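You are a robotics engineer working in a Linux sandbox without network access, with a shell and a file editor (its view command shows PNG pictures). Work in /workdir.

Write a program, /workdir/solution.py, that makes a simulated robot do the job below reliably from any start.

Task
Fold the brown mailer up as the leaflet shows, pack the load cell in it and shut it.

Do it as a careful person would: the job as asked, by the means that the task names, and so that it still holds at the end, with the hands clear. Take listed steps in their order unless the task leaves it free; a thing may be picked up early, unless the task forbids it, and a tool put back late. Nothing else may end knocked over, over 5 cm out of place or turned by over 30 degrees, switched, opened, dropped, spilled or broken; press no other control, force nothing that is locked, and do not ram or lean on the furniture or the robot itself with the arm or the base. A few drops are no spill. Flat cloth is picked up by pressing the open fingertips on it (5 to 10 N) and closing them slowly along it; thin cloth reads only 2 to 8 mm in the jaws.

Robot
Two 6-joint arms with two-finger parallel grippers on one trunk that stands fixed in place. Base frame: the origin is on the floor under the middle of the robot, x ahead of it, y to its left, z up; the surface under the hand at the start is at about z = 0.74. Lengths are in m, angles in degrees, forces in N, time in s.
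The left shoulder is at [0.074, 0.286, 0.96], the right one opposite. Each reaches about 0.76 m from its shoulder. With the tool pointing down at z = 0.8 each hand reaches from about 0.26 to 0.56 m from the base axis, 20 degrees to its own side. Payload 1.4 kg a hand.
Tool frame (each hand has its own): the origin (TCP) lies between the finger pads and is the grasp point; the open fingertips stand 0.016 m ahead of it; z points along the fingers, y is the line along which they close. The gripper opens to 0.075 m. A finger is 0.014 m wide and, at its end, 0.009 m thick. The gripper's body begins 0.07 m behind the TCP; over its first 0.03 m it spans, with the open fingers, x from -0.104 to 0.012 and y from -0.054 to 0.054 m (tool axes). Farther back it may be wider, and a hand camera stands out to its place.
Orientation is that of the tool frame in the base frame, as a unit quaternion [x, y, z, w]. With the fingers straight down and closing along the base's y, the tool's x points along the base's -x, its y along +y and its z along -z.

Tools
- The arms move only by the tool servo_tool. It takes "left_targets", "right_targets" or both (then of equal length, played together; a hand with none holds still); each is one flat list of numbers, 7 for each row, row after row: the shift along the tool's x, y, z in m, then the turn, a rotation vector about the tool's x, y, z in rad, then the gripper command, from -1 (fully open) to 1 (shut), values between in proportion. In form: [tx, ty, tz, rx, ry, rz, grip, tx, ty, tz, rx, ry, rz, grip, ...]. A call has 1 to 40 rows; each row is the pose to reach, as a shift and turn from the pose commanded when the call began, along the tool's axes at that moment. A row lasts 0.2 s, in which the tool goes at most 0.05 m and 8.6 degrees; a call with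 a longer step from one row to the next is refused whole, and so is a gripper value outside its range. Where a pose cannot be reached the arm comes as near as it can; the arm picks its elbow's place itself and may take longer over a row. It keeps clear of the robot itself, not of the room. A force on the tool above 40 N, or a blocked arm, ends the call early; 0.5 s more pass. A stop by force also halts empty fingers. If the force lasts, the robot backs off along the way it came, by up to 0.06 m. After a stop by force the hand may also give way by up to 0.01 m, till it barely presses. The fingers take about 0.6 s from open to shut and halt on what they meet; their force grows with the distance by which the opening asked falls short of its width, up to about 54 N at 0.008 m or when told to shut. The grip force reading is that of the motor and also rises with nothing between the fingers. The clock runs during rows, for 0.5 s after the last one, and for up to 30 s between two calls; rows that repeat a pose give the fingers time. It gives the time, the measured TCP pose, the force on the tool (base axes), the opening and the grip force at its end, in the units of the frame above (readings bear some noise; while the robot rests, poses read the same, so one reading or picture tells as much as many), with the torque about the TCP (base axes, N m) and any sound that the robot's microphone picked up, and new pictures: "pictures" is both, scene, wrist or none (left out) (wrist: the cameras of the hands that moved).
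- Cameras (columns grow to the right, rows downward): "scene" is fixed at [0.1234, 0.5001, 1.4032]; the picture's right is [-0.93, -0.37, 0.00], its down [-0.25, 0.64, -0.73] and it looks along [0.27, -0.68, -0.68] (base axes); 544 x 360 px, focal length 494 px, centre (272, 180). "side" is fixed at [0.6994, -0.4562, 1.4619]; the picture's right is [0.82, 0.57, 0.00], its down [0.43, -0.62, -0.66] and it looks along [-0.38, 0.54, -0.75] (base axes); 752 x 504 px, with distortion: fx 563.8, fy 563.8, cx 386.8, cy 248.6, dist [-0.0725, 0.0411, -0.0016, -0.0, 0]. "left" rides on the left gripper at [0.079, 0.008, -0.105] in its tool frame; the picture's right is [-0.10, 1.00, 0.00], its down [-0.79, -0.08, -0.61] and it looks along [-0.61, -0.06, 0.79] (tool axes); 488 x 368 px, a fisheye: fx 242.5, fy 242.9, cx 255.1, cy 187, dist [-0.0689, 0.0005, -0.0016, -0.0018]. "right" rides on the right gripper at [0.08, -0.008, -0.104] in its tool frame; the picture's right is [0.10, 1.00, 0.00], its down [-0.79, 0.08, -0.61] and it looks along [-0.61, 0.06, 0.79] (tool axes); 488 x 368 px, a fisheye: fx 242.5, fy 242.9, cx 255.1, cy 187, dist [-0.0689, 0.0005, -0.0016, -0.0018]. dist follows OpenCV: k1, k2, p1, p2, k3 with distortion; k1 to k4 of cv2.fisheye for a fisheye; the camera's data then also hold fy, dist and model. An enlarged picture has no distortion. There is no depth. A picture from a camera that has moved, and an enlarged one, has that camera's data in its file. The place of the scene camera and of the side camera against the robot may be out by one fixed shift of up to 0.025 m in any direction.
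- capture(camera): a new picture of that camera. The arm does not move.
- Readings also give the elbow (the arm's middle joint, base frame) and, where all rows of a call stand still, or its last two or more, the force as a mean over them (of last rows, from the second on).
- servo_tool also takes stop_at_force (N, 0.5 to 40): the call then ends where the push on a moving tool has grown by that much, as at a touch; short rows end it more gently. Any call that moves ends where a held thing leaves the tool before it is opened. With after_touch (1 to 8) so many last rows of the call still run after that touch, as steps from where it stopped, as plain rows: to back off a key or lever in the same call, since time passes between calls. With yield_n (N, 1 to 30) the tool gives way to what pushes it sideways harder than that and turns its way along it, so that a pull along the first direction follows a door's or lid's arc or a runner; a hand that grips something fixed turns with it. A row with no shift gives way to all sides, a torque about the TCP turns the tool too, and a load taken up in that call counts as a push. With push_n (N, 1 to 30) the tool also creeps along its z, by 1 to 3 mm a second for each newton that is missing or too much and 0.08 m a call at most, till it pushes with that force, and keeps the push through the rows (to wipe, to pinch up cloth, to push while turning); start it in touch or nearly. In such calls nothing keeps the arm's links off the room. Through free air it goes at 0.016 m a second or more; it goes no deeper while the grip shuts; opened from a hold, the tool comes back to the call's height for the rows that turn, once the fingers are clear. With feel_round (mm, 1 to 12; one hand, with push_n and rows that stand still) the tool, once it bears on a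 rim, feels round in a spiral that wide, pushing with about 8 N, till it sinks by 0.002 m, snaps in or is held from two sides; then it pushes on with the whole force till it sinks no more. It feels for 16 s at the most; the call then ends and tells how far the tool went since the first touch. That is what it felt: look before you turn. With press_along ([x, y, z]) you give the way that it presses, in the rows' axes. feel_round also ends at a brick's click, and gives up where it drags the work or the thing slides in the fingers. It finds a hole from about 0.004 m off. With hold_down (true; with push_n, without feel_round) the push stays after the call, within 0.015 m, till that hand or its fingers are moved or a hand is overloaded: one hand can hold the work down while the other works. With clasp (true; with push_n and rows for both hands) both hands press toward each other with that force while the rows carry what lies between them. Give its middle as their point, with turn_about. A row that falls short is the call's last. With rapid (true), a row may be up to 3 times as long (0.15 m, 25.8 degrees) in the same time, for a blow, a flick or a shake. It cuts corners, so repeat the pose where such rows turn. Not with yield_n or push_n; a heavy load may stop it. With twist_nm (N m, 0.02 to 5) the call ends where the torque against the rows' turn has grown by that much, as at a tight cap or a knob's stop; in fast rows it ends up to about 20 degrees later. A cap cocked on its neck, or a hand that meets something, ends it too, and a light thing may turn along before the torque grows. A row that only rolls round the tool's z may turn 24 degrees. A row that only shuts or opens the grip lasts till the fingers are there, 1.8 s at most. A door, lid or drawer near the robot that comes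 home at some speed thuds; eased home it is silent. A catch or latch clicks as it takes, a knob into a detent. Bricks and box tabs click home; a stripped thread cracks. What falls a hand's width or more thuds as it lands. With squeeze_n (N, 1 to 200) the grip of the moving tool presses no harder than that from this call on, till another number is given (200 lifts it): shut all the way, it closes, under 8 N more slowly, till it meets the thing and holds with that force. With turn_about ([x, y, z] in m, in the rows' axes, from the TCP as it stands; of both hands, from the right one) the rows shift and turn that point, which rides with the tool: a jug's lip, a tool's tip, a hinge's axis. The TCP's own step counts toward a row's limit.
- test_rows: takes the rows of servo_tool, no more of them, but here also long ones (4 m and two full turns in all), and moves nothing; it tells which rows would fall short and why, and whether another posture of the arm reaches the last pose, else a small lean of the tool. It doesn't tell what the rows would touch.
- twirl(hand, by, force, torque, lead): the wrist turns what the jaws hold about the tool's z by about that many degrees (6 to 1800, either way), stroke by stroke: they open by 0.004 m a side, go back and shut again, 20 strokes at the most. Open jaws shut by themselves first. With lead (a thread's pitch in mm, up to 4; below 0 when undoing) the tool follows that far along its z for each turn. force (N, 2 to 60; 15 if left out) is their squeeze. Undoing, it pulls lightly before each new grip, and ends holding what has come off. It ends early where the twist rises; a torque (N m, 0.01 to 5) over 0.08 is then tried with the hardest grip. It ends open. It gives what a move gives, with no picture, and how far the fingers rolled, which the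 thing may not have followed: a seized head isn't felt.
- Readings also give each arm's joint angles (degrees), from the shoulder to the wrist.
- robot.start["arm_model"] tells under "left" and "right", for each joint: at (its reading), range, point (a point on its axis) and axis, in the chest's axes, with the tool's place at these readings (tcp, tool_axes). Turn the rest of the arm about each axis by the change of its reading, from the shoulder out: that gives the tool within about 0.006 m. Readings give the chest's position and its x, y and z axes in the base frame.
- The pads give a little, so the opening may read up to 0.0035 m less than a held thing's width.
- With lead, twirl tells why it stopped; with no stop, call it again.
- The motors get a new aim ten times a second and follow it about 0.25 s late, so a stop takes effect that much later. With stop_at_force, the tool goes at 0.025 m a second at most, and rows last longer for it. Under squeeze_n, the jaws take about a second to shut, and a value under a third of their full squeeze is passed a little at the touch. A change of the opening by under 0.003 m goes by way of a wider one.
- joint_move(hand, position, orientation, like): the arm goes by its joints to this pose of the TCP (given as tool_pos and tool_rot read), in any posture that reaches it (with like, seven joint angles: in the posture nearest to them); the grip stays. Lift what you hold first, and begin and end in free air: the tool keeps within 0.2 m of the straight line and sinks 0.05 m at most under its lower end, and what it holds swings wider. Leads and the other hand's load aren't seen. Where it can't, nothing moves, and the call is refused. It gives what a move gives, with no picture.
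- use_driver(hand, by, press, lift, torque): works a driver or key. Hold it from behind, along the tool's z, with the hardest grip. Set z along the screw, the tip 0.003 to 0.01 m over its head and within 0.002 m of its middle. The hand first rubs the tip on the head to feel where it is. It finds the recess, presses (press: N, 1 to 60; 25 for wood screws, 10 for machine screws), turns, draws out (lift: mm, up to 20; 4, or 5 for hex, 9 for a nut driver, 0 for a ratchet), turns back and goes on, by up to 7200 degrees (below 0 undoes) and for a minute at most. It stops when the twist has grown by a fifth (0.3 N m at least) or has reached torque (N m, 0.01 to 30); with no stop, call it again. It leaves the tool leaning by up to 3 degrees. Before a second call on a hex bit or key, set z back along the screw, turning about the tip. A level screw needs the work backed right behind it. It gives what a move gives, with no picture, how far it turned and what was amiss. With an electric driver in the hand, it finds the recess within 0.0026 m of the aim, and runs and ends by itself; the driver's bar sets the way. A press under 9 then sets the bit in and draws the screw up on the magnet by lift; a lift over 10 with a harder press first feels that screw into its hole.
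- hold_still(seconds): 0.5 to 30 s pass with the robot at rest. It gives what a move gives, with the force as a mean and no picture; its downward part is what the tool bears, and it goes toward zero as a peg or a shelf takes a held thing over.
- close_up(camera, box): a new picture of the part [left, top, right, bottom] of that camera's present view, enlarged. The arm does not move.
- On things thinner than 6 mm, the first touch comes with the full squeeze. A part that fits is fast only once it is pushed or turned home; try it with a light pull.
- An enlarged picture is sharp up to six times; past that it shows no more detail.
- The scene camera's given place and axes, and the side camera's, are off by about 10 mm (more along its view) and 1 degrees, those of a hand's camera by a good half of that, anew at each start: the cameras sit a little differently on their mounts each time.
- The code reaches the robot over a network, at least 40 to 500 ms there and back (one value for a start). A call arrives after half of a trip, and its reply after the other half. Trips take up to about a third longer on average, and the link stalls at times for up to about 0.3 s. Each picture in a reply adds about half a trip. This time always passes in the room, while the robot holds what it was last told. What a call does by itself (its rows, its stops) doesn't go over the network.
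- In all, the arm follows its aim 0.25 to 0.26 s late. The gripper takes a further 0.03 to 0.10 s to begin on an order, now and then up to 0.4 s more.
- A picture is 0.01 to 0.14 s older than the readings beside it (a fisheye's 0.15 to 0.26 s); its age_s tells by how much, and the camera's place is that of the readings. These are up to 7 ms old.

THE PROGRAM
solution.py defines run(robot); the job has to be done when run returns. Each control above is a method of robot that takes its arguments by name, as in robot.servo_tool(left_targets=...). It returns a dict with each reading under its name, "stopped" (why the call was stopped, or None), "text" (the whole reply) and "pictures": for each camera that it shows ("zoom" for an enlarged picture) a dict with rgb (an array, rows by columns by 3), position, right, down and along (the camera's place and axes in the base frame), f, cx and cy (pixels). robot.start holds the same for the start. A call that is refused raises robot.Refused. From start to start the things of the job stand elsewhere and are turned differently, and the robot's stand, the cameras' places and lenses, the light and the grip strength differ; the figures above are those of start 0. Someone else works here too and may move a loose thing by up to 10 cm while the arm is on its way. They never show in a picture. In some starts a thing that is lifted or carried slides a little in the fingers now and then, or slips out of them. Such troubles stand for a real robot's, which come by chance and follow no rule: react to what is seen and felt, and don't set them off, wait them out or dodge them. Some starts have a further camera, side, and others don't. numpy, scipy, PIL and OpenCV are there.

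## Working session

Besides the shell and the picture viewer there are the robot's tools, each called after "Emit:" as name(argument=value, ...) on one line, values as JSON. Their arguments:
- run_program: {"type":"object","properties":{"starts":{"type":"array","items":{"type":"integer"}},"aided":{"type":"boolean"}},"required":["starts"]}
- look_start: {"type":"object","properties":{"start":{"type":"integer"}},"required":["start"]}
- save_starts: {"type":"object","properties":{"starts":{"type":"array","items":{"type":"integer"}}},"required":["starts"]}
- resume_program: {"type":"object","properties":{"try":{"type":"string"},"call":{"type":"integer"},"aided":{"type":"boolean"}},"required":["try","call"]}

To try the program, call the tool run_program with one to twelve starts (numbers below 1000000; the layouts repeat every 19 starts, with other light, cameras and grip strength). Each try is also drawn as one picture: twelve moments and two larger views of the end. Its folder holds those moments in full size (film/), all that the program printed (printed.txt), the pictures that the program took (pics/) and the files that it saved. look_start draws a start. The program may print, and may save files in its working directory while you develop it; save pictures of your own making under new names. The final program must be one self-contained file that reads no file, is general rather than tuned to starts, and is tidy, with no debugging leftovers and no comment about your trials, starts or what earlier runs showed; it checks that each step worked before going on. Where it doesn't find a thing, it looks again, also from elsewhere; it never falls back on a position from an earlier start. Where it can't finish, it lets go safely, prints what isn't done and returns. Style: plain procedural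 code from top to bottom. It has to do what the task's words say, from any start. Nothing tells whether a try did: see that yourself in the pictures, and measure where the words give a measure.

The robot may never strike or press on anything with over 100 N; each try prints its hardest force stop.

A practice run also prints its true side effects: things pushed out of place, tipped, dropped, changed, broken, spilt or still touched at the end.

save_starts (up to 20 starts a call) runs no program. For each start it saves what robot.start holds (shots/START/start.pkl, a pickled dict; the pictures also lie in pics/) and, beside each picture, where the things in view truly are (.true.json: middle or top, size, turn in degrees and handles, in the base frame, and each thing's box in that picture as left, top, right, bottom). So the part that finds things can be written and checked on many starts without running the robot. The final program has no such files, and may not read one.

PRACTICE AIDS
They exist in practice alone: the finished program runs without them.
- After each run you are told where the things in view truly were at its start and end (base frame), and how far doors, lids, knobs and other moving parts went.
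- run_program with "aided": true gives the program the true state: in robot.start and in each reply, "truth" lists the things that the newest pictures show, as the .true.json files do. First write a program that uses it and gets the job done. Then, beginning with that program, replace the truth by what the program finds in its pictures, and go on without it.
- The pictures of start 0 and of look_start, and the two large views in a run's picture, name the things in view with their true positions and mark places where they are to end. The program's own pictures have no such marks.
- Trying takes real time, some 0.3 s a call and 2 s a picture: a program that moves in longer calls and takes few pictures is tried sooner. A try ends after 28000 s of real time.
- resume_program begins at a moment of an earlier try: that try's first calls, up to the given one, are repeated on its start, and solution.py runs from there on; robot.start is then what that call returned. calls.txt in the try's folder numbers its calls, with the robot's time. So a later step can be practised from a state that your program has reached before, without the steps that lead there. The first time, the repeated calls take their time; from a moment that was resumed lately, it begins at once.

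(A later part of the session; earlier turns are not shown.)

```bash
cd /workdir; wc -l src/p*.py; sed -n 1,330p src/p4.py
```

```text
  292 src/p1.py
  270 src/p2.py
  504 src/p3.py
  965 src/p4.py
 2031 total
# ---------------------------------------------------------------- making room

def outline_on_table(frame):
    places, _, owners = COARSE_RIM
    points = place_points(placed_panels(frame, S['angles']), places, owners)
    return points[points[:, 2] < TABLE + 70, :2]


def kept_clear(frame):
    """The nearest pose at which the mailer lies on the table, clear of the leaflet, the tape and the cell."""
    area, frame = S['area'], frame.copy()
    for _ in range(40):
        outline = outline_on_table(frame)
        push = np.array([min(area['far'] - 15 - outline[:, 0].max(), 0),
                         max(area['tape'] - 20 - outline[:, 1].min(), 0)], float)
        push += [max(area['near'] + 70 - frame[0, 3], 0), min(area['left'] - 70 - frame[1, 3], 0)]
        push += unit(frame[:2, 3] - S['cell']) * max(55 - norm(outline - S['cell'], axis=1).min(), 0)
        if norm(push) < 1:
            break
        frame[:2, 3] += unit(push) * min(norm(push), 10)
    return frame


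def cell_key(place, turn, gap, load=0):
    return key(place, turn, (0, 0, 2), gap, load * Z, FLOOR_PLAN)


def cell_turns(hand, end, headings):
    """The hand's turns for picking the cell up and for setting it down: alike in lean, so that it stays level."""
    start = np.r_[S['cell'], 23]

    def room(place, turn):
        keys = [cell_key(place + up * Z, turn, 66) for up in (0, 50, 100)]
        return min(15, room_for(hand, keys), *[room_by_card(k) + 12 for k in keys[1:]])

    def option(place, choices, by):
        return max(((room(place, turn), turn) for turn in (lean(a, a, by) for a in choices)), key=lambda pair: pair[0])

    around = towards_shoulder(hand, start) + np.array([0, 25, -25, 50, -50, 80, -80])
    plans = [(option(start, around, by), option(end, headings, by)) for by in (38, 45, 30, 22, 52, 15, 5)]
    (_, pick), (_, drop) = max(plans, key=lambda plan: min(plan[0][0], plan[1][0]))
    return pick, drop


def pick_cell(hand, end, headings):
    """Grip the cell, after a last look from just above it; gives that key and the turn for setting it down."""
    for _ in range(4):
        pick, drop = cell_turns(hand, end, headings)
        k = cell_key([*S['cell'], 23], pick, 75)
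        travel(hand, vary(k, 100 * Z), squeeze_n=200)
        move(hand, vary(k, 62 * Z), hold=2)
        if cell_seen_near(glance(hand), S['cell'], 14, least=0.5):
            k = cell_key([*S['cell'], 23], pick, 75)
            move(hand, vary(k, 35 * Z), k, step=12, hold=1)
            move(hand, vary(k, gap=0), hold=2, squeeze_n=30)
            if 46 < opening(hand) < 66:
                return vary(k, gap=0), drop
            move(hand, k, hold=2, squeeze_n=200)
        move(hand, vary(k, 100 * Z))
        look_for_cell(hand)
    raise Trouble('the load cell was missed')


def carry_cell(hand, route, headings):
    """Take the cell along these places of its foot; at the last one, the hand leans to one of the headings."""
    route = np.array(route) + 23 * Z
    k, drop = pick_cell(hand, route[-1], headings)
    k, down = vary(k, push=CELL_WEIGHT * Z), cell_key(route[-1], drop, 0, CELL_WEIGHT)
    swing = spin_of(drop @ k['turn'].T)
    crossing = [vary(k, u * (route[0] - k['place']) + (1 - u) * 20 * Z, turn=spin(u * swing) @ k['turn'])
                for u in np.linspace(0, 1, 6)]
    entering = [vary(down, place=place) for place in route[1:-1]] + [vary(down, 12 * Z)]
    for keys in (crossing, entering, [down, eased(down)]):
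        move(hand, *keys, step=20 if keys is crossing else 12, hold=1)
        S['cell'] = apply(tool_pose(hand), down['point'])[:2]
        if opening(hand) < 46:
            raise Trouble('the load cell slipped out')
    down = eased(down, gap=min(opening(hand) + 12, 75))
    move(hand, down, hold=1, squeeze_n=200)
    move(hand, backed(down, 24, 25), backed(down, 24, 80), step=15)


def set_cell_aside():
    """Stand the cell in the far corner by the tape, unless it is out of the way already."""
    park('left')
    look_for_cell('right')
    area, (x, y) = S['area'], S['cell']
    corner = np.array([min(area['far'] - 55, 600), area['tape']])
    if x < corner[0] - 25 or y > corner[1] + 25:
        outline = outline_on_table(S['mailer'])
        spots = [corner + shift for shift in ((0, 0), (0, -20), (-20, -20), (0, -40), (-30, -40))]
        spot = max(spots, key=lambda spot: min(norm(outline - spot, axis=1).min(), 45))
        carry_cell('right', [(*spot, 20), (*spot, 0)], towards_shoulder('right', spot) + np.array([0, 25, -25]))
        look_for_cell('right')
    park('right')


# ---------------------------------------------------------------- the front wall

def heel_key(stance, y, by, gap, push=(0, 0, 0), span=None):
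    """The rear finger on the card at y, and the hand rolled back about it."""
    x, camera, aside = stance
    turn = lean(camera, 90, by) @ ry(aside)
    point = (-7 * np.sign(aside), np.sign(turn[1, 1]) * ((span or gap) / 2 + 7.5), END[2])
    return key((x, y, CARD), turn, point, gap, push)


def lever_plan(frame):
    """The room to lever the front wall up, with the best hand and its stance: place, camera's side and lean."""
    def room(hand, stance):
        keys = [heel_key(stance, y, by, 62, -20 * Z) for y, by in ((-30, -3), (-44, 28), (-17, 28))]
        keys = [vary(k, frame=frame) for k in keys + [eased(keys[0], 70 * Z)]]
        return min(room_for(hand, keys), 30) - (abs(stance[0]) + abs(stance[2])) / 15

    stances = product((15, -15, 45, -45), (0, 180), (0, 15, -15, 28, -28))
    return max((room(*plan), plan) for plan in product(HANDS, stances))


def slide_within_reach():
    """Drag the flat blank with the closed fingertips to where its front wall can be worked; gives the hand."""
    start = S['mailer']
    frames = [kept_clear(pose([x, y, 0]) @ start) for x in range(-120, 121, 40) for y in range(-120, 121, 60)]
    goal = max(frames, key=lambda frame: lever_plan(frame)[0] - norm(frame[:3, 3] - start[:3, 3]) / 25)
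    way = (inv(start) @ goal)[:3, 3]

    def stroke(hand, camera, by):
        home = towards_shoulder(hand, start[:3, 3]) - planar(start)[2]
        turn = lean(home + camera, home, by)
        k = key((0, 35, CARD), turn, tip(turn, -Z), push=-5 * Z)
        return eased(k, 70 * Z), k, vary(k, way)

    plan = max(product(HANDS, (0, 60, -60, 100, -100), (10, -10, 25)),
               key=lambda plan: min(room_for(plan[0], stroke(*plan)), 25))
    hand, (above, first, last) = plan[0], stroke(*plan)
    park(OTHER[hand])
    travel(hand, above)
    move(hand, eased(first, 8 * Z))
    move(hand, eased(first), first, step=8, hold=1)
    press_through(hand, [vary(last, way=unit(way))], (1.5, 2.5, 3.5, 4.5, 5.5))
    here = vary(last, place=fingertips(hand, last['point']) * [1, 1, 0] + CARD * Z)
    move(hand, here, eased(here), eased(here, 70 * Z), step=20)
    S['mailer'] = start @ pose(here['place'] - first['place'])
    look(hand, 25)
    return hand


def wedge_edge(hand, stance, gaps):
    """Squeeze the flat front wall's edge against a finger on its crease, and roll back to lift it."""
    k = vary(heel_key(stance, -48, -3.2 if abs(stance[2]) < 20 else -4.6, 62, span=23), -0.9 * Z)
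    travel(hand, vary(k, 60 * Z))
    move(hand, vary(k, 8 * Z), hold=1)
    move(hand, k, vary(k, push=-22 * Z), step=8, hold=1)
    move(hand, vary(k, push=-22 * Z, gap=gaps[0]), hold=1, squeeze_n=20)
    front_tip = [k['point'][0], -np.sign(k['point'][1]) * opening(hand) / 2, END[2]]
    edge = fingertips(hand, front_tip)[1]
    keys = [heel_key(stance, edge + max(gap, 42) + 7.5, by, gap, (0, 1, by / 9 - 22), max(gap, 42))
            for by, gap in zip((0, 4, 9, 15, 22, 28, 34), gaps[1:] + gaps[-1:] * 3)]
    expect(12, front=15)
    suspect({'front': 0})
    keys = keys[:5] + [k for k in keys[5:] if leeway(hand, k) > 9]
    move(hand, *keys, hold=1)
    k = vary(keys[-1], push=-4 * Z, gap=opening(hand) + 12)
    move(hand, k, eased(k, (0, -4, 10)))
    move(hand, *[eased(heel_key(stance, k['place'][1] + y, by, k['gap'], span=42), z * Z)
                 for y, z, by in ((-4, 40, 20), (10, 70, 8))], squeeze_n=200)


def lever_wall(hand, stance):
    """With one finger on the base and the other pressed on the raised edge, roll back as far as the arm can."""
    def edge(angle):
        return on_panel('front', 0, -92.4, {'front': angle})[0] - CARD * Z

    _, y, height = edge(S['angles']['front'])
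    heel, keys = y + 73, []
    for angle in np.arange(S['angles']['front'], 113, 6):
        _, y, z = edge(angle) - heel * Y
        span = np.sqrt(y * y + z * z - height ** 2) - 7.5
        by = azimuth([-y, z]) - azimuth([span + 7.5, height])
        k = heel_key(stance, heel, by, span - 8, (0, 2, -15), span)
        if by > 42 or by > 15 and leeway(hand, k) < 6:
            break
        keys.append(k)
        bent, rolled = angle, by
    k = heel_key(stance, heel, 0, 75, -15 * Z)
    travel(hand, eased(k, 75 * Z))
    move(hand, eased(k, 45 * Z), hold=1)
    move(hand, eased(k, 7 * Z), step=12)
    move(hand, eased(k), k, step=8)
    expect(16, front=0.5 * bent)
    move(hand, vary(keys[0], gap=keys[-1]['gap']), hold=1, squeeze_n=10)
    move(hand, *[vary(k, gap=keys[-1]['gap']) for k in keys[1:]], hold=2)
    move(hand, heel_key(stance, heel, rolled, min(opening(hand) + 8, 75), -12 * Z), hold=1)
    k = heel_key(stance, heel, rolled, 75, -4 * Z)
    move(hand, k, eased(k, 4 * Z), step=10)
    move(hand, *[eased(heel_key(stance, heel, by, 75), shift)
                 for by, shift in ((rolled / 2, (0, -4, 35)), (0, 80 * Z))], squeeze_n=200)


def lies_at(goal, within):
    error = planar(goal) - planar(S['mailer'])
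    return norm(error[:2]) < within and abs(wrap(error[2])) < within / 3


def found_unmoved(hand):
    """Look with this hand, the other one out of the way; whether the mailer lies where it was thought to."""
    before = S['mailer']
    park(OTHER[hand])
    look(hand)
    return lies_at(before, 12)


def raise_front_wall(least=42):
    """Lever the front wall up until it stays steep enough to be pinched from above."""
    wedges = [(50, 47, 44, 41, 39), (46, 46, 42, 39, 39), (44, 44, 44, 40, 40)]
    looker, wanted = None, 12
    for _ in range(16):
        if looker and S['angles']['front'] > least:
            return
        room, (hand, stance) = lever_plan(S['mailer'])
        fresh, looker = looker == hand, hand
        if not fresh and not found_unmoved(hand):
            continue
        if room < wanted:
            looker, wanted = slide_within_reach(), wanted - 6
        elif S['angles']['front'] < 8:
            wedge_edge(hand, stance, wedges[0])
            wedges.append(wedges.pop(0))
            look(hand)
        elif S['angles']['front'] <= least:
            lever_wall(hand, stance)
            look(hand)
    raise Trouble('the front wall does not come up')


# ---------------------------------------------------------------- holding the mailer by its front wall

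def wall_key(grasp, angle, gap=0, force=0, facing=None):
    """Fingers astride the front wall at (x, y) of the blank, tilted along it; facing turns the hand alone."""
    x, y, tilt, side = grasp
    frame = panel_frames({'front': angle if facing is None else facing})['front']
    along, across = frame[:3, :3] @ rz(90 + tilt)[:, 0], side * frame[:3, 2]
    return key(on_panel('front', x, y, {'front': angle}, -CARD / 2)[0],
               np.stack([np.cross(across, along), across, along], 1), END, gap, -force * Z)


def grip_wall(hand, grasp, facing):
    now = S['angles']['front']
    k = wall_key(grasp, now, 30 + 0.5 * max(facing - now - 15, 0), facing=facing)
    travel(hand, backed(k, 50, 50))
    move(hand, backed(k, 30, 10), hold=1)
    move(hand, k, step=8, hold=1)
    pinch_shut(hand, k, 'front wall')


def carry_plan(goal):
    """The hand and grasp that take the mailer farthest towards the goal, and the keys of that way."""
    start, now = planar(S['mailer']), S['angles']['front']
    change = planar(goal) - start
    short = wrap(change[2])
    grasps = [(x, -66, 0, side) for x in (22, -22) for side in (1, -1)]
    grasps += [(s * x, y, s * tilt, -s) for x, y, tilt in ((28, -72, 25), (31, -80, 45)) for s in (1, -1)]
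    best = (-np.inf, None)
    for turn in [short] + [short - 360 * np.sign(short)] * int(abs(short) > 140):
        frames = [kept_clear(on_table(*start + u * np.r_[change[:2], turn])) for u in np.linspace(0, 1, 13)]
        for hand, grasp in product(HANDS, grasps):
            facings = [a for a in now + np.array([10, 20, 30, 40]) if room_for(
                hand, [backed(wall_key(grasp, now, 40, facing=a), *off) for off in ((0, 0), (50, 50))]) > 8]
            keys = []
            for frame in frames if facings else []:
                options = (vary(wall_key(grasp, a, force=1), frame=frame) for a in (88, 78, 98, 68))
                k = next((k for k in options if room_for(hand, [k, backed(k, 60)]) > 8), None)
                if k is None:
                    break
                keys.append(k)
            if keys:
                left = (13 - len(keys)) / 12
                score = -(abs(turn) + norm(change[:2])) * left - 0.1 * (abs(grasp[2]) + facings[0] + abs(turn))
                if score > best[0]:
                    best = (score, (hand, grasp, facings[0], keys))
    return best[1]


def carry_to(goal):
    """Slide the mailer to this pose by its front wall, taking a new grip where a wrist runs out of turn."""
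    looker, goal = None, kept_clear(goal)
    for _ in range(8):
        if lies_at(goal, 22):
            return
        plan = carry_plan(goal)
        if plan is None:
            if S['angles']['back'] > 45 or S['angles']['front'] > 60:
                raise Trouble('no hand reaches the front wall')
            raise_front_wall(S['angles']['front'] + 4)
            looker = None
            continue
        hand, grasp, facing, keys = plan
        fresh, looker = looker == hand, hand
        if not fresh and not found_unmoved(hand):
            continue
        rest = S['angles']['front']
        grip_wall(hand, grasp, facing)
        move(hand, wall_key(grasp, facing, force=2), *keys, step=20, turn=6, hold=1)
        S['mailer'] = keys[-1]['frame']
        options = (wall_key(grasp, a) for a in rest + np.array([5, 15, 25]))
        k = next((k for k in options if room_for(hand, [k, backed(k, 60)]) > 8), eased(keys[-1]))
        move(hand, k, turn=5)
        k = vary(k, -5 * Y, gap=44)
        move(hand, k, step=2, squeeze_n=200)
        move(hand, backed(k, 60))
        expect(8, front=max(rest, 53))
        look(hand, 14)
    raise Trouble('the mailer does not come to its place')


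def carry_to_bench():
    """Bring the mailer within reach of both hands, with room for the right one beside it."""
    area = S['area']
    y = max(area['tape'] + np.interp(area['tape'], [-70, -50], [260, 248]), 40)
    S['bench'] = kept_clear(on_table(np.clip(min(area['far'] - 130, 605 - y), 403, 415), y, -89))
    carry_to(S['bench'])


def side_grasp(hand, y=-80):
    return 31 * SIDE[hand], y, 48 * SIDE[hand], -SIDE[hand]


def let_go(hand):
    """Take this hand off the front wall; one that nothing else holds is first eased back."""
    if hand in S['holds']:
        k = eased(S['holds'].pop(hand))
```

```bash
cd /workdir; sed -n 330,700p src/p4.py
```

```text
        k = eased(S['holds'].pop(hand))
        if not S['holds'] and not any(map(side_is_locked, HANDS)):
            k = tilted(k, -44 * Y, rx(17))
            expect(12, front=62)
        move(hand, k, turn=4, hold=1)
        k = vary(k, gap=22)
        move(hand, k, squeeze_n=200)
        move(hand, backed(k, 25), backed(k, 50, 40), backed(k, 70, 90))


def hold_front(hand, y=-80):
    """Have this hand, leaning to its own side, hold the front wall upright; the other one lets go of it."""
    if hand not in S['holds']:
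        if not S['holds']:
            park(OTHER[hand])
        look(hand)
        grasp = side_grasp(hand, y)
        grip_wall(hand, grasp, min(max(S['angles']['front'] + 6, 65), 90))
        S['holds'][hand] = None
        let_go(OTHER[hand])
        if side_is_locked(hand) and S['angles']['front'] < 80:
            move(hand, wall_key(grasp, 75, force=7), wall_key(grasp, 102, force=8), step=8, turn=4, hold=3)
        if not lies_at(S['bench'], 30):
            k = wall_key(grasp, 90, force=1)
            move(hand, k, vary(k, frame=S['bench']), step=8, turn=4, hold=2)
            short = apply(inv(S['bench']) @ tool_pose(hand), END) - k['place']
            S['mailer'] = S['bench'] @ pose(short * [1, 1, 0])
        S['holds'][hand] = wall_key(grasp, 90, force=3)
        move(hand, S['holds'][hand], step=8, turn=4, hold=2)
        expect(4, front=90)


# ---------------------------------------------------------------- the back wall

def behind_lid(radius, angle):
    return key((0, 44 + radius * cos(angle), radius * sin(angle)), lean(180, 90, 62), (0, -7.5, END[2]))


def get_under_lid():
    """Tip the blank up by its front wall, and put the left fingers under the lid's end."""
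    under, grasp, rest = lean(180, 90, 50), (-22, -66, 0, 1), S['angles']['front']
    travel('left', key((0, 262, 90), under))
    move('left', key((0, 262, 12), under))
    grip_wall('right', grasp, rest + 8)
    move('right', wall_key(grasp, rest), vary(wall_key(grasp, 30), 18 * Z),
         vary(wall_key(grasp, min(rest - 22, 30)), 36 * Z), turn=4, hold=2)
    move('left', key((0, 192, 14), under), step=20, hold=1)
    k = wall_key(grasp, rest - 8)
    move('right', vary(k, 10 * Z), k, step=8, turn=4, hold=1)
    k = vary(k, gap=30)
    move('right', k, hold=1, squeeze_n=200)
    move('right', backed(k, 40), backed(k, 55, 25), hold=1)


def crease_back_wall():
    """While the right hand pins the base, swing the lid over and press the wall well beyond upright."""
    turn, start = lean(180, -90, 40), S['angles']['back']
    press = key((0, -22, CARD), turn, tip(turn, -Z), 0, -20 * Z)
    if start < 15:
        get_under_lid()
    else:
        travel('left', behind_lid(215, start - 8))
        move('left', behind_lid(190, start - 12), behind_lid(149, start - 12))
    travel('right', eased(press, (0, -10, 90)))
    move('right', eased(press, 25 * Z), hold=1)
    move('right', eased(press), press, step=8, hold=1)
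    swing = [behind_lid(150.5 - angle / 8, angle) for angle in (12, 25, 40, 55, 70, 85, 100, 112) if angle > start - 12]
    down = [behind_lid(*spot) for spot in ((139, 100), (140, 85), (138, 70), (120, 66), (90, 63), (60, 58), (42, 54))]
    over = [touch('back', 0, 86, {'back': angle}, lean(180, 90, by), force=force) for angle, by, force in
            ((70, 60, 2), (85, 55, 3), (100, 50, 3.5), (110, 45, 4), (120, 40, 4), (128, 35, 4))]
    flat = [vary(touch('back', 0, 86, {'back': angle}, lean(180, 90, by)), push=np.array([0, -1, -7]))
            for angle, by in ((128, 35), (141, 30))]
    move('left', *swing, step=15, hold=1)
    move('left', *down, *over, flat[0], step=15, hold=1)
    move('right', eased(press), backed(press, 110), vary(backed(press, 110), -80 * Y), step=20)
    move('left', flat[1], step=6, hold=1)
    wait(5)
    move('left', *[eased(k) for k in (over + flat)[::-1]], backed(over[0], 110), step=15)
    park('left')
    expect(10, front=S['angles']['front'], lid=2)
    expect(28, back=80)


def raise_back_wall():
    for _ in range(4):
        if S['angles']['back'] < 45:
            if S['angles']['front'] < 40:
                raise_front_wall()
            carry_to(on_table(415, np.clip(S['area']['tape'] + 140, 0, 60), 5))
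            park('left')
            look('right')
        crease_back_wall()
        look('right')
        if S['angles']['back'] > 76:
            return
    raise Trouble('the back wall does not stay up')


# ---------------------------------------------------------------- ears and side walls

def side_lean(hand, camera, towards, by):
    """As lean, with the azimuths meant for the right hand and mirrored for the left."""
    return lean(camera, towards, by) if SIDE[hand] > 0 else lean(180 - camera, 180 - towards, by)


def fold_ear(hand, wall):
    s, name = SIDE[hand], wall + 'ear' + TAG[hand]

    def at(angle, slant, off=0, force=0):
        if wall == 'front':
            y, turn = -63, side_lean(hand, -20, -20, 46)
        else:
            y, turn = 68, side_lean(hand, np.interp(angle, [0, 50], [-75 + slant / 2, -100]),
                                    np.interp(angle, [10, 60], [slant, -60]), 52)
        return touch(name, s * 99, y, {**S['angles'], name: angle}, turn, off, force)

    off = 12 if wall == 'front' else 18
    slant = max((0, -12, -24, -34), key=lambda slant: min(leeway(hand, at(0, slant, off)), 12))
    start, keys = at(0, slant, off), [at(angle, slant, force=1.5) for angle in np.linspace(10, 155, 9)]
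    travel(hand, vary(start, (s * 50, 0, 80)))
    move(hand, vary(start, (s * 30, 0, 8)), start)
    move(hand, *keys, step=12, hold=6)
    move(hand, *[eased(k) for k in keys[:2:-2]], eased(keys[3], (s * 40, 0, 40)), eased(keys[3], (s * 50, 0, 80)))
    expect(34, **{name: 82})


def fold_ears(hand):
    hold_front(OTHER[hand])
    look(hand)
    for _ in range(3):
        walls = [wall for wall in ('back', 'front') if S['angles'][wall + 'ear' + TAG[hand]] < 60]
        if not walls:
            return
        for wall in walls:
            fold_ear(hand, wall)
        look(hand, 5)
    raise Trouble(f'the {hand} ears do not stay in')


def side_turn(hand, outwards, forwards):
    """Fingers closing across the side wall, the hand leant outwards and to the front."""
    return rx(forwards) @ ry(SIDE[hand] * outwards) @ lean(-90, 0, 0)


def roll_keys(hand):
    """The inner finger takes the side flap up and over; the outer one comes to lie behind the outer wall."""
    s, keys = SIDE[hand], []
    for *bends, outwards, gap, force in (
            (15, 3, 2, 55, 0, 1), (35, 5, 3, 55, 0, 1), (55, 6, 4, 50, 0, 1), (75, 8, 5, 45, 0, 1),
            (90, 12, 8, 40, 20, 2), (90, 35, 10, 40, 48, 3), (90, 60, 10, 40, 58, 3),
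            (90, 85, 10, 40, None, 3), (90, 100, 12, 38, None, 4)):
        angles, turn = side_state(hand, bends), side_turn(hand, outwards, min(10 + bends[0] / 4, 30))
        place, way = on_panel('inner' + TAG[hand], s * 162, -6, angles)
        if gap is None:
            gap = (74.6 - s * place[0]) / cos(outwards) - abs(tip(turn, way, 0, -s * X)[1])
        keys.append(key(place, turn, tip(turn, way, gap, -s * X), gap, force * way))
    return keys


def lift_side(hand):
    """Bring the side flap upright; to get under a flat one, the holding hand tips the mailer."""
    s, other, keys = SIDE[hand], OTHER[hand], roll_keys(hand)
    held, turn, outer = S['holds'][other], keys[0]['turn'], S['angles']['outer' + TAG[hand]]
    if outer < 20:
        k = key((s * 207, -8, 7), turn, tip(turn, -Z))
        travel(hand, vary(k, (s * 10, 0, 90)))
        move(hand, k)
        move(other, eased(held), tilted(eased(held), -s * 73.2 * X, ry(-s * 12), 4 * Z), hold=2)
        move(hand, vary(k, (-s * 44, 0, 2)), hold=1)
        move_both({other: held, hand: keys[0]}, step=10, turn=4)
    else:
        k = touch('inner' + TAG[hand], s * 162, -6, S['angles'], keys[1]['turn'], 14)
        travel(hand, vary(k, (s * 40, 0, 90)))
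        move(hand, vary(k, (s * 40, 0, 10)), k)
    move(hand, *keys[1 + (outer > 30) + (outer > 55):4], step=15, hold=1)
    return keys


def raise_right_side():
    hold_front('left')
    look('right')
    keys = lift_side('right')
    move('right', keys[4], hold=2)
    move('right', eased(keys[3]), eased(keys[2]), backed(keys[2], 40), backed(keys[2], 40, 70))
    expect(18, outerR=42)
    look('right', 5)
    if S['angles']['outerR'] < 22:
        raise Trouble('the right side wall does not come up')


def side_key(hand, outwards, gap, x, force=0, y=1, z=14, forwards=38):
    """Fingers astride the side wall, the outer one at x."""
    s, turn = SIDE[hand], side_turn(hand, outwards, forwards)
    return key((s * x, y, z), turn, (0, s * np.sign(turn[0, 1]) * gap / 2, END[2]), gap, -force * Z)


def gather_side(hand):
    """With the outer finger, bring up a side wall that has been rolled over before and has sprung back."""
    s, name, turn = SIDE[hand], 'outer' + TAG[hand], side_turn(hand, 40, 30)

    def at(angle, off=0):
        place, _ = on_panel(name, s * np.interp(angle, [30, 90], [112, 92]), -6, {name: angle}, off)
        return key(place, turn, (0, s * np.sign(turn[0, 1]) * 36, END[2]), 72)

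    now = max(S['angles'][name], 30)
    travel(hand, vary(at(now, 8), (s * 45, 0, 90)))
    move(hand, vary(at(now, 8), (s * 35, 0, 5)), at(now, 8), hold=1)
    move(hand, *[at(angle) for angle in np.linspace(now, 90, 4)], step=8, hold=1)


def tuck_side(hand):
    """Roll the inner wall over the ears and down into the tray, between the fingers."""
    if S['angles']['inner' + TAG[hand]] > 30:
        gather_side(hand)
        keys = [side_key(hand, outwards, gap, 76, 2, y, 13, forwards) for outwards, gap, y, forwards in
                ((45, 62, 10, 30), (45, 44, 8, 30), (34, 36, 4, 32), (23, 28, 2, 35), (10, 22, 1, 38))]
    else:
        move(hand, *lift_side(hand)[4:], step=8, hold=1)
        keys = [side_key(hand, 28, 46, 76, 2, -3, 13, 32), side_key(hand, 15, 42, 76, 2, -1, 13, 35),
                side_key(hand, 5, 38, 76, 1)]
    move(hand, *keys, step=6, turn=4, hold=2)
    move(hand, side_key(hand, 0, 13, 76, z=16), step=4, hold=1)


def seat_tab(hand):
    """Squeeze the inner wall against the outer one, and rock them inwards till the tab clicks into the base."""
    forwards = max((38, 43, 48), key=lambda by: min(leeway(hand, side_key(hand, -12, 0, 69.7, 5, forwards=by)), 6))
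    move(hand, side_key(hand, 0, 0, 69.7, 0, forwards / 2 - 18, 16, forwards), turn=4, hold=1, squeeze_n=10)
    if not 6 < opening(hand) < 16:
        raise Trouble(f'the {hand} inner wall did not come down')
    _, y, z = fingertips(hand)
    for force, leans in ((5, (0, 7, 10, 13, 16, 19, 22)), (8, (0, 8, 13, 18, 23))):
        for k in [side_key(hand, -by, 0, 69.7, force, y, z, forwards) for by in leans]:
            if not S['clicked'] and leeway(hand, k) > -12 and between_arms(hand, key_pose(k), 10) > 5:
                move(hand, k, step=10, turn=2, hold=2, squeeze_n=12)
    move(hand, side_key(hand, 0, 0, 69.7, 3, y, z, forwards), turn=3, hold=2)


def leave_side(hand):
    k = side_key(hand, 0, 26, 82.7) if S['clicked'] else side_key(hand, 20, 60, 95)
    move(hand, k, step=8, hold=1, squeeze_n=200)
    move(hand, vary(k, (0, -10, 50)), step=15)
    move(hand, vary(k, (SIDE[hand] * 40, -5, 110)))


def crease(name, angles, along):
    """A point on a lid panel's crease, the way the unbent panel points from it, and the way it folds."""
    frame = panel_frames({**angles, name: 0})[name]
    _, point, axis, _ = PANELS[name]
    return apply(frame, point + along * abs(axis)), frame[:3, :3] @ np.cross(Z, axis), frame[:3, 2]


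def wing_turn(hand, angles):
    """Fingers pointing in at a wing and closing across the lid, the hand raised a little along the lid."""
    tilt = 38 if hand == 'left' else 16
    _, out, fold = crease('wing' + TAG[hand], angles, 0)
    up = np.cross(out, fold)
    up *= np.sign(up[2])
    along, down = -out * cos(tilt) - up * sin(tilt), out * sin(tilt) - up * cos(tilt)
    return np.stack([down, np.cross(along, down), along], 1)


def lid_key(hand, angles, gap=0, force=0):
    """Fingers astride the lid, from its side and across the flat wing."""
    point, out, _ = crease('wing' + TAG[hand], angles, 132)
    return key(point - 18 * out, wing_turn(hand, angles), END, gap, -force * Z)


def grip_lid(hand):
    k = lid_key(hand, S['angles'], 44)
    travel(hand, vary(k, (SIDE[hand] * 80, 0, 55)))
    move(hand, vary(k, (SIDE[hand] * 65, 0, 24)), hold=1)
    move(hand, k, step=10, hold=1)
    pinch_shut(hand, k, 'lid')


def leave_lid(hand, k):
    k = eased(k, gap=44)
    move(hand, vary(k, gap=0), turn=4, hold=1)
    move(hand, k, squeeze_n=200)
    move(hand, vary(k, (SIDE[hand] * 70, 0, 26)), vary(k, (SIDE[hand] * 80, 0, 55)), step=15)


def seat_with_lid_drawn(hand):
    """Seat the tab while the other hand holds the back wall upright: its ear cannot enter a locked wall."""
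    other, own_frame = OTHER[hand], S['mailer']
    move(hand, side_key(hand, 0, 13, 76, z=16), step=4, hold=1)
    let_go(other)
    expect(4, **side_state(hand, LOCKED))
    look(other, 8)
    grip_lid(other)
    keys = [lid_key(other, {'back': back}, force=force) for back, force in ((80, 1), (93, 4), (86, 0))]
    move(other, *keys[int(S['angles']['back'] > 75):2], step=6, turn=4, hold=2)
    expect(12, back=86)
    S['mailer'] = own_frame
    seat_tab(hand)
    leave_lid(other, keys[2])


def side_is_locked(hand):
    return S['angles']['outer' + TAG[hand]] > 75 and S['angles']['inner' + TAG[hand]] > 85


def open_side():
    return next((hand for hand in HANDS if not side_is_locked(hand)), None)


def close_side(hand):
    """Roll a side wall over and seat its tab; if that is not heard to click, every later look checks the wall."""
    S['clicked'] = False
    S['unheard'].discard(hand)
    try:
        tuck_side(hand)
        if S['angles']['back'] > 80:
            seat_tab(hand)
        if not S['clicked']:
            seat_with_lid_drawn(hand)
        leave_side(hand)
    finally:
        expect(4, **side_state(hand, LOCKED if S['clicked'] else SPRUNG))
        if not S['clicked']:
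            S['unheard'].add(hand)
    look(hand, 5)


def close_sides():
    """Lock the left side wall, then the right one, and either again if it is found sprung open."""
    for _ in range(8):
        hand = open_side()
        if hand:
            hold_front(OTHER[hand], -83 if side_is_locked(OTHER[hand]) else -80)
            look(hand, 5)
            if hand == open_side():
                close_side(hand)
        if not open_side():
            for hand in HANDS:
                let_go(hand)
            park('left')
            look('right')
        if not open_side():
            S['unheard'].clear()
            return
    raise Trouble(f'the {open_side()} inner wall does not lock')


# ---------------------------------------------------------------- packing

def cell_is_packed():
    look('right')
    look_for_cell('right')
    x, y, _ = apply(inv(S['mailer']), [*S['cell'], TABLE])
    return abs(x) < 45 and abs(y) < 22


def pack_cell():
    """Stand the cell in the middle of the tray."""
    if not cell_is_packed():
        route = apply(S['mailer'], [(165, -10, 20), (135, -10, 72), (0, -4, 72), (0, 4, 55), (0, 4, CARD)])
        carry_cell('right', route - TABLE * Z, planar(S['mailer'])[2] + np.array([-90, -75, -60, -45, -30]))
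        if not cell_is_packed():
            raise Trouble('the load cell is not in the tray')


# ---------------------------------------------------------------- the lid

FLAP_X = 6                          # where along the tuck flap the left hand works
LID_TILT = 28                       # the lid's lean at which it makes an upright vee with the bent flap
VEE_GAP = 31                        # bends the flap enough to pass the front wall, yet leaves it its spring


def lid_swing():
```

```bash
cd /workdir; sed -n 700,1000p src/p4.py
```

```text
def lid_swing():
    """How far the lid has come from lying flat behind the tray; 180 is shut."""
    return S['angles']['back'] + S['angles']['lid']


def wing_spot(angles):
    """Where along the lid a hand works on a wing: farther out, as the lid comes down over the side wall."""
    return np.interp(angles['back'] + angles['lid'], [105, 140], [135, 151])


def curl_key(name, angles, along, turn, radius, angle, gap, off=0):
    """The leading finger behind a wing or the flap that is bent this far, and the way to push it on."""
    point, out, fold = crease(name, angles, along)
    way = cos(angle) * fold - sin(angle) * out
    place = point + radius * (cos(angle) * out + sin(angle) * fold) - (CARD / 2 + off) * way
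    return vary(key(place, turn, tip(turn, way, gap, fold), gap), way=way)


def clamp_key(hand, angles, gap=0, depth=12, off=-CARD):
    """Fingers astride the lid and its doubled wing, the rear one that far behind the lid."""
    turn = wing_turn(hand, angles)
    point, out, fold = crease('wing' + TAG[hand], angles, wing_spot(angles))
    return key(point - depth * out - (CARD / 2 + off) * fold, turn,
               (0, -np.sign(turn[:, 1] @ fold) * gap / 2, END[2]), gap)


def fold_wing(hand, squeeze, steady):
    """Curl a wing right over, and squeeze it flat on the lid."""
    s, name, angles = SIDE[hand], 'wing' + TAG[hand], dict(S['angles'])
    turn, along, rest = wing_turn(hand, angles), wing_spot(angles), np.clip(angles[name], 0, 90)

    def at(angle, off=0):
        gap = np.interp(angle, [15, 70, 130], [0, 44, 38])
        return curl_key(name, angles, along, turn, np.interp(along, [135, 151], [31, 25]), angle, gap, off)

    travel(hand, vary(at(rest, 14), (s * 55, 0, 50)))
    move(hand, vary(at(rest, 14), (s * 30, 0, 5)), at(rest, 14), step=15, hold=1)
    expect(30, **{name: 90})
    keys = [at(angle) for angle in range(10, 131, 20) if angle > rest]
    if press_through(hand, keys, (2, 3.2, 4.2, 5.2, 6.2), steady) > 15:
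        expect(40, **{name: 40})
        raise Trouble(f'the {hand} wing did not bend')
    move_both({hand: vary(clamp_key(hand, angles, 20, 30, 0), push=-2 * s * X), OTHER[hand]: steady}, step=8, hold=1)
    settle(hand, clamp_key(hand, angles, 13), X, step=6)
    move(hand, clamp_key(hand, angles), hold=2, squeeze_n=squeeze)
    if not 1.5 < opening(hand) < 9:
        expect(40, **{name: 50})
        raise Trouble(f'the {hand} wing did not fold')
    expect(3, **{name: 170})


def leave_wing(hand):
    """Open the fingers where they are, let the doubled wing spring out of them, and draw them away."""
    clamp = clamp_key(hand, S['angles'])
    error = fingertips(hand, clamp['point']) - clamp['place']
    clamp, clear = vary(clamp, error), vary(clamp_key(hand, S['angles'], 52, off=4), error)
    move(hand, clamp, step=10, hold=1)
    move(hand, vary(clamp, gap=12), hold=1, squeeze_n=200)
    move(hand, clear, step=4, hold=1)
    expect(20, **{'wing' + TAG[hand]: 97})
    move(hand, vary(clear, SIDE[hand] * 70 * X), step=12)
    move(hand, vary(clear, (SIDE[hand] * 90, 0, 70)))


def turn_lid(back, lid):
    """Bring the lid to these angles with the right hand, which clamps it; gives the key that holds it there."""
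    stages = np.linspace((S['angles']['back'], S['angles']['lid']), (back, lid), 5)
    keys = [vary(clamp_key('right', {'back': back, 'lid': lid}), push=-2 * Z) for back, lid in stages]
    clamp = vary(keys[-1], push=Y / 2 - 7 * Z)
    expect(8, back=back, lid=lid)
    move('right', *keys[1:], clamp, step=8, turn=4, hold=1)
    return clamp


def fold_right_wing():
    """Fold this wing and keep hold of it, while the left hand steadies the lid, or else the left wall."""
    if S['angles']['wingR'] > 130:
        expect(20, wingR=100)
    park('right')
    look('left')
    by_lid = S['angles']['wingL'] < 70
    if by_lid:
        steady = lid_key('left', S['angles'], force=5)
        grip_lid('left')
    else:
        steady = key((-73.5, -20, 50.5), side_turn('left', 35, 15), push=-10 * Z)
        travel('left', backed(steady, 50, 30))
        move('left', backed(steady, 15), eased(steady), step=12)
    move('left', steady, step=10)
    look('right', 5)
    fold_wing('right', 50, steady)
    clamp = turn_lid(min(S['angles']['back'], 88), min(S['angles']['lid'], 5))
    if by_lid:
        leave_lid('left', steady)
    else:
        move('left', eased(steady), backed(steady, 50, 30), step=15)
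    return clamp


def fold_left_wing(steady):
    look('left', 5)
    if S['angles']['wingL'] < 75:
        fold_wing('left', 15, steady)
        leave_wing('left')
        look('left', 5)
    if S['angles']['wingL'] < 75:
        raise Trouble('the left wing does not stay in')


def flap_turn(forwards):
    return rx(forwards) @ lean(180, 180, 30)


def rear_tip(turn, gap):
    """The lowest corner on the inside of the finger that is farther from the robot."""
    return tip(turn, -Z) * X + [0, np.sign(turn[1, 1]) * gap / 2, END[2]]


def lid_top_key(lid, forwards, gap, force, back=90):
    """The rear finger on the lid and the front one beyond the flap's crease, the hand bearing down."""
    turn = flap_turn(forwards)
    place, _ = on_panel('lid', FLAP_X, 152, {'back': back, 'lid': lid})
    return key(place, turn, rear_tip(turn, gap), gap, -force * Z)


def fold_flap():
    """Curl the flap over while the right hand holds the lid, and pinch the two so that it cannot spring back."""
    clamp = turn_lid(90, LID_TILT)
    look('left', 5)
    angles = dict(S['angles'])

    def at(angle, off=0):
        turn, gap = flap_turn(np.interp(angle, [0, 90], [20, 0])), np.interp(angle, [0, 55], [0, 48])
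        return curl_key('flap', angles, FLAP_X, turn, 34, angle, gap, off)

    rest = max(angles['flap'], 0)
    travel('left', vary(at(rest, 14), (0, 5, 65)))
    move('left', at(rest, 14), step=15, hold=1)
    expect(30, flap=55)
    keys = [at(angle) for angle in (8, 22, 38, 55, 72, 88, 101) if angle > min(rest, 95)]
    if press_through('left', keys, (2, 4, 5.5, 6.5, 7.5, 8.5), clamp) > 10:
        raise Trouble('the tuck flap did not bend')
    play({'left': [(S['aim']['left'], VEE_GAP)] * 3}, squeeze_n=30)
    pinch = lid_top_key(angles['lid'], 0, VEE_GAP, 3.5, angles['back'])
    move_both({'left': pinch, 'right': clamp}, step=8, hold=1)
    if fingertips('left', pinch['point'])[2] > pinch['place'][2] + 10:
        raise Trouble('the tuck flap slipped out')


def tuck_flap_in():
    """Swing the lid down, the hand turning with it, till the flap is behind the front wall; then let the flap go."""
    keys = [lid_top_key(lid, lid - LID_TILT, VEE_GAP, 3.5) for lid in (38, 48, 58, 69)]
    expect(8, front=82, back=90)
    expect(14, lid=92, flap=86)
    suspect({'lid': 50, 'flap': 50})
    move('left', *keys, step=6, turn=3, hold=1)
    for force in (4.5, 6, 8):
        if fingertips('left', keys[-1]['point'])[2] > keys[-1]['place'][2] + 3:
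            move('left', vary(keys[-1], push=-force * Z), hold=1)
    move('left', lid_top_key(71, 26, 36, 4), lid_top_key(72, 14, 46, 4), lid_top_key(74, 0, 60, 4),
         step=8, turn=4, hold=1, squeeze_n=200)


def astride_key(spot, slack, push=(0, 0, 0)):
    """The rear finger on the shut lid at (x, y, lean), the other one so far before the upright front wall."""
    x, y, forwards = spot
    turn, gap = flap_turn(forwards), (y + 45.4) / cos(forwards) + slack
    return key((x, y, 48.5), turn, rear_tip(turn, gap), gap, push)


def draw_front_in(spot):
    """With one finger holding the lid down, draw the front wall upright with the other; then let go."""
    move('left', astride_key(spot, 23, -8 * Z), step=8, turn=4, hold=1)
    for slack in (8, 2, -2, -6):
        move('left', astride_key(spot, slack, (0, 2, -8)), hold=1, squeeze_n=14)
    wait(5)
    move('left', astride_key(spot, 18, -6 * Z), hold=1, squeeze_n=200)
    k = astride_key(spot, 18)
    move('left', k, vary(k, 20 * Z), vary(k, (-30, 0, 75)), step=10)
    expect(8, front=86)
    look('left')


def shut_lid():
    """Fold the wings and the flap, swing the lid down so that they enter the tray, and press it home."""
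    if lid_swing() > 120:
        look('left')
    if lid_swing() < 155:
        fold_left_wing(fold_right_wing())
        fold_flap()
        leave_wing('right')
        park('right')
        tuck_flap_in()
    else:
        travel('left', vary(lid_top_key(74, 0, 60, 0), 50 * Z))
        expect(14, lid=92)
    move('left', *[lid_top_key(lid, 0, 60, force) for lid, force in ((82, 4), (90, 5), (90, 10))], step=6, hold=3)
    draw_front_in((FLAP_X, -15, 26))
    if lid_swing() < 172:
        raise Trouble('the lid does not stay shut')


def square_front():
    """Where the front wall still leans out, draw it in again beside its notch; the lid has to stay shut."""
    look('left')
    for _ in range(2):
        if S['angles']['front'] < 84 and lid_swing() > 172:
            k = astride_key((-28, 2, 12), 23)
            travel('left', vary(k, 70 * Z))
            move('left', vary(k, 25 * Z), hold=1)
            move('left', k, step=8)
            suspect({'lid': 50, 'flap': 60})
            draw_front_in((-28, 2, 12))
    if lid_swing() < 172:
        shut_lid()


# ---------------------------------------------------------------- the job

STEPS = (
    ('find the blank', survey),
    ('calibrate the arms', calibrate),
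    ('set the load cell aside', set_cell_aside),
    ('raise the front wall', raise_front_wall),
    ('raise the back wall', raise_back_wall),
    ('turn the mailer to face the robot', carry_to_bench),
    ('fold the left ears in', lambda: fold_ears('left')),
    ('fold the right ears in', lambda: fold_ears('right')),
    ('raise the right side wall', raise_right_side),
    ('roll the side walls over', close_sides),
    ('pack the load cell', pack_cell),
    ('shut the lid', shut_lid),
    ('square the front wall', square_front))


def begin(robot):
    pictures = robot.start['pictures']
    S.clear()
    S.update(robot=robot, reply=robot.start, clicked=False, unheard=set(), holds={}, adrift=set())
    S.update(mailer=None, angles=dict.fromkeys(PANELS, 0), unsure={}, maybe=())
    S['aim'] = {hand: reading(hand) for hand in HANDS}
    S['gap'] = {hand: opening(hand) for hand in HANDS}
    S['offsets'] = {hand: np.zeros(6) for hand in HANDS}
    S['gains'] = {hand: white_balance(pictures[hand]) for hand in HANDS}
    S['mounts'] = S['stated mounts'] = {hand: inv(reading(hand)) @ stated_camera(pictures[hand]) for hand in HANDS}


def attempt(name, step):
    for _ in range(5):
        try:
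            step()
            return True
        except Trouble as trouble:
            print(f'Trying to {name}: {trouble}.')
            stand_back()
    return False


def run(robot):
    begin(robot)
    for index, (name, step) in enumerate(STEPS):
        if not attempt(name, step):
            print('Not done: ' + '; '.join(name for name, _ in STEPS[index:]) + '.')
            return
    stand_back()
    print('The mailer is folded, packed and shut.')
```

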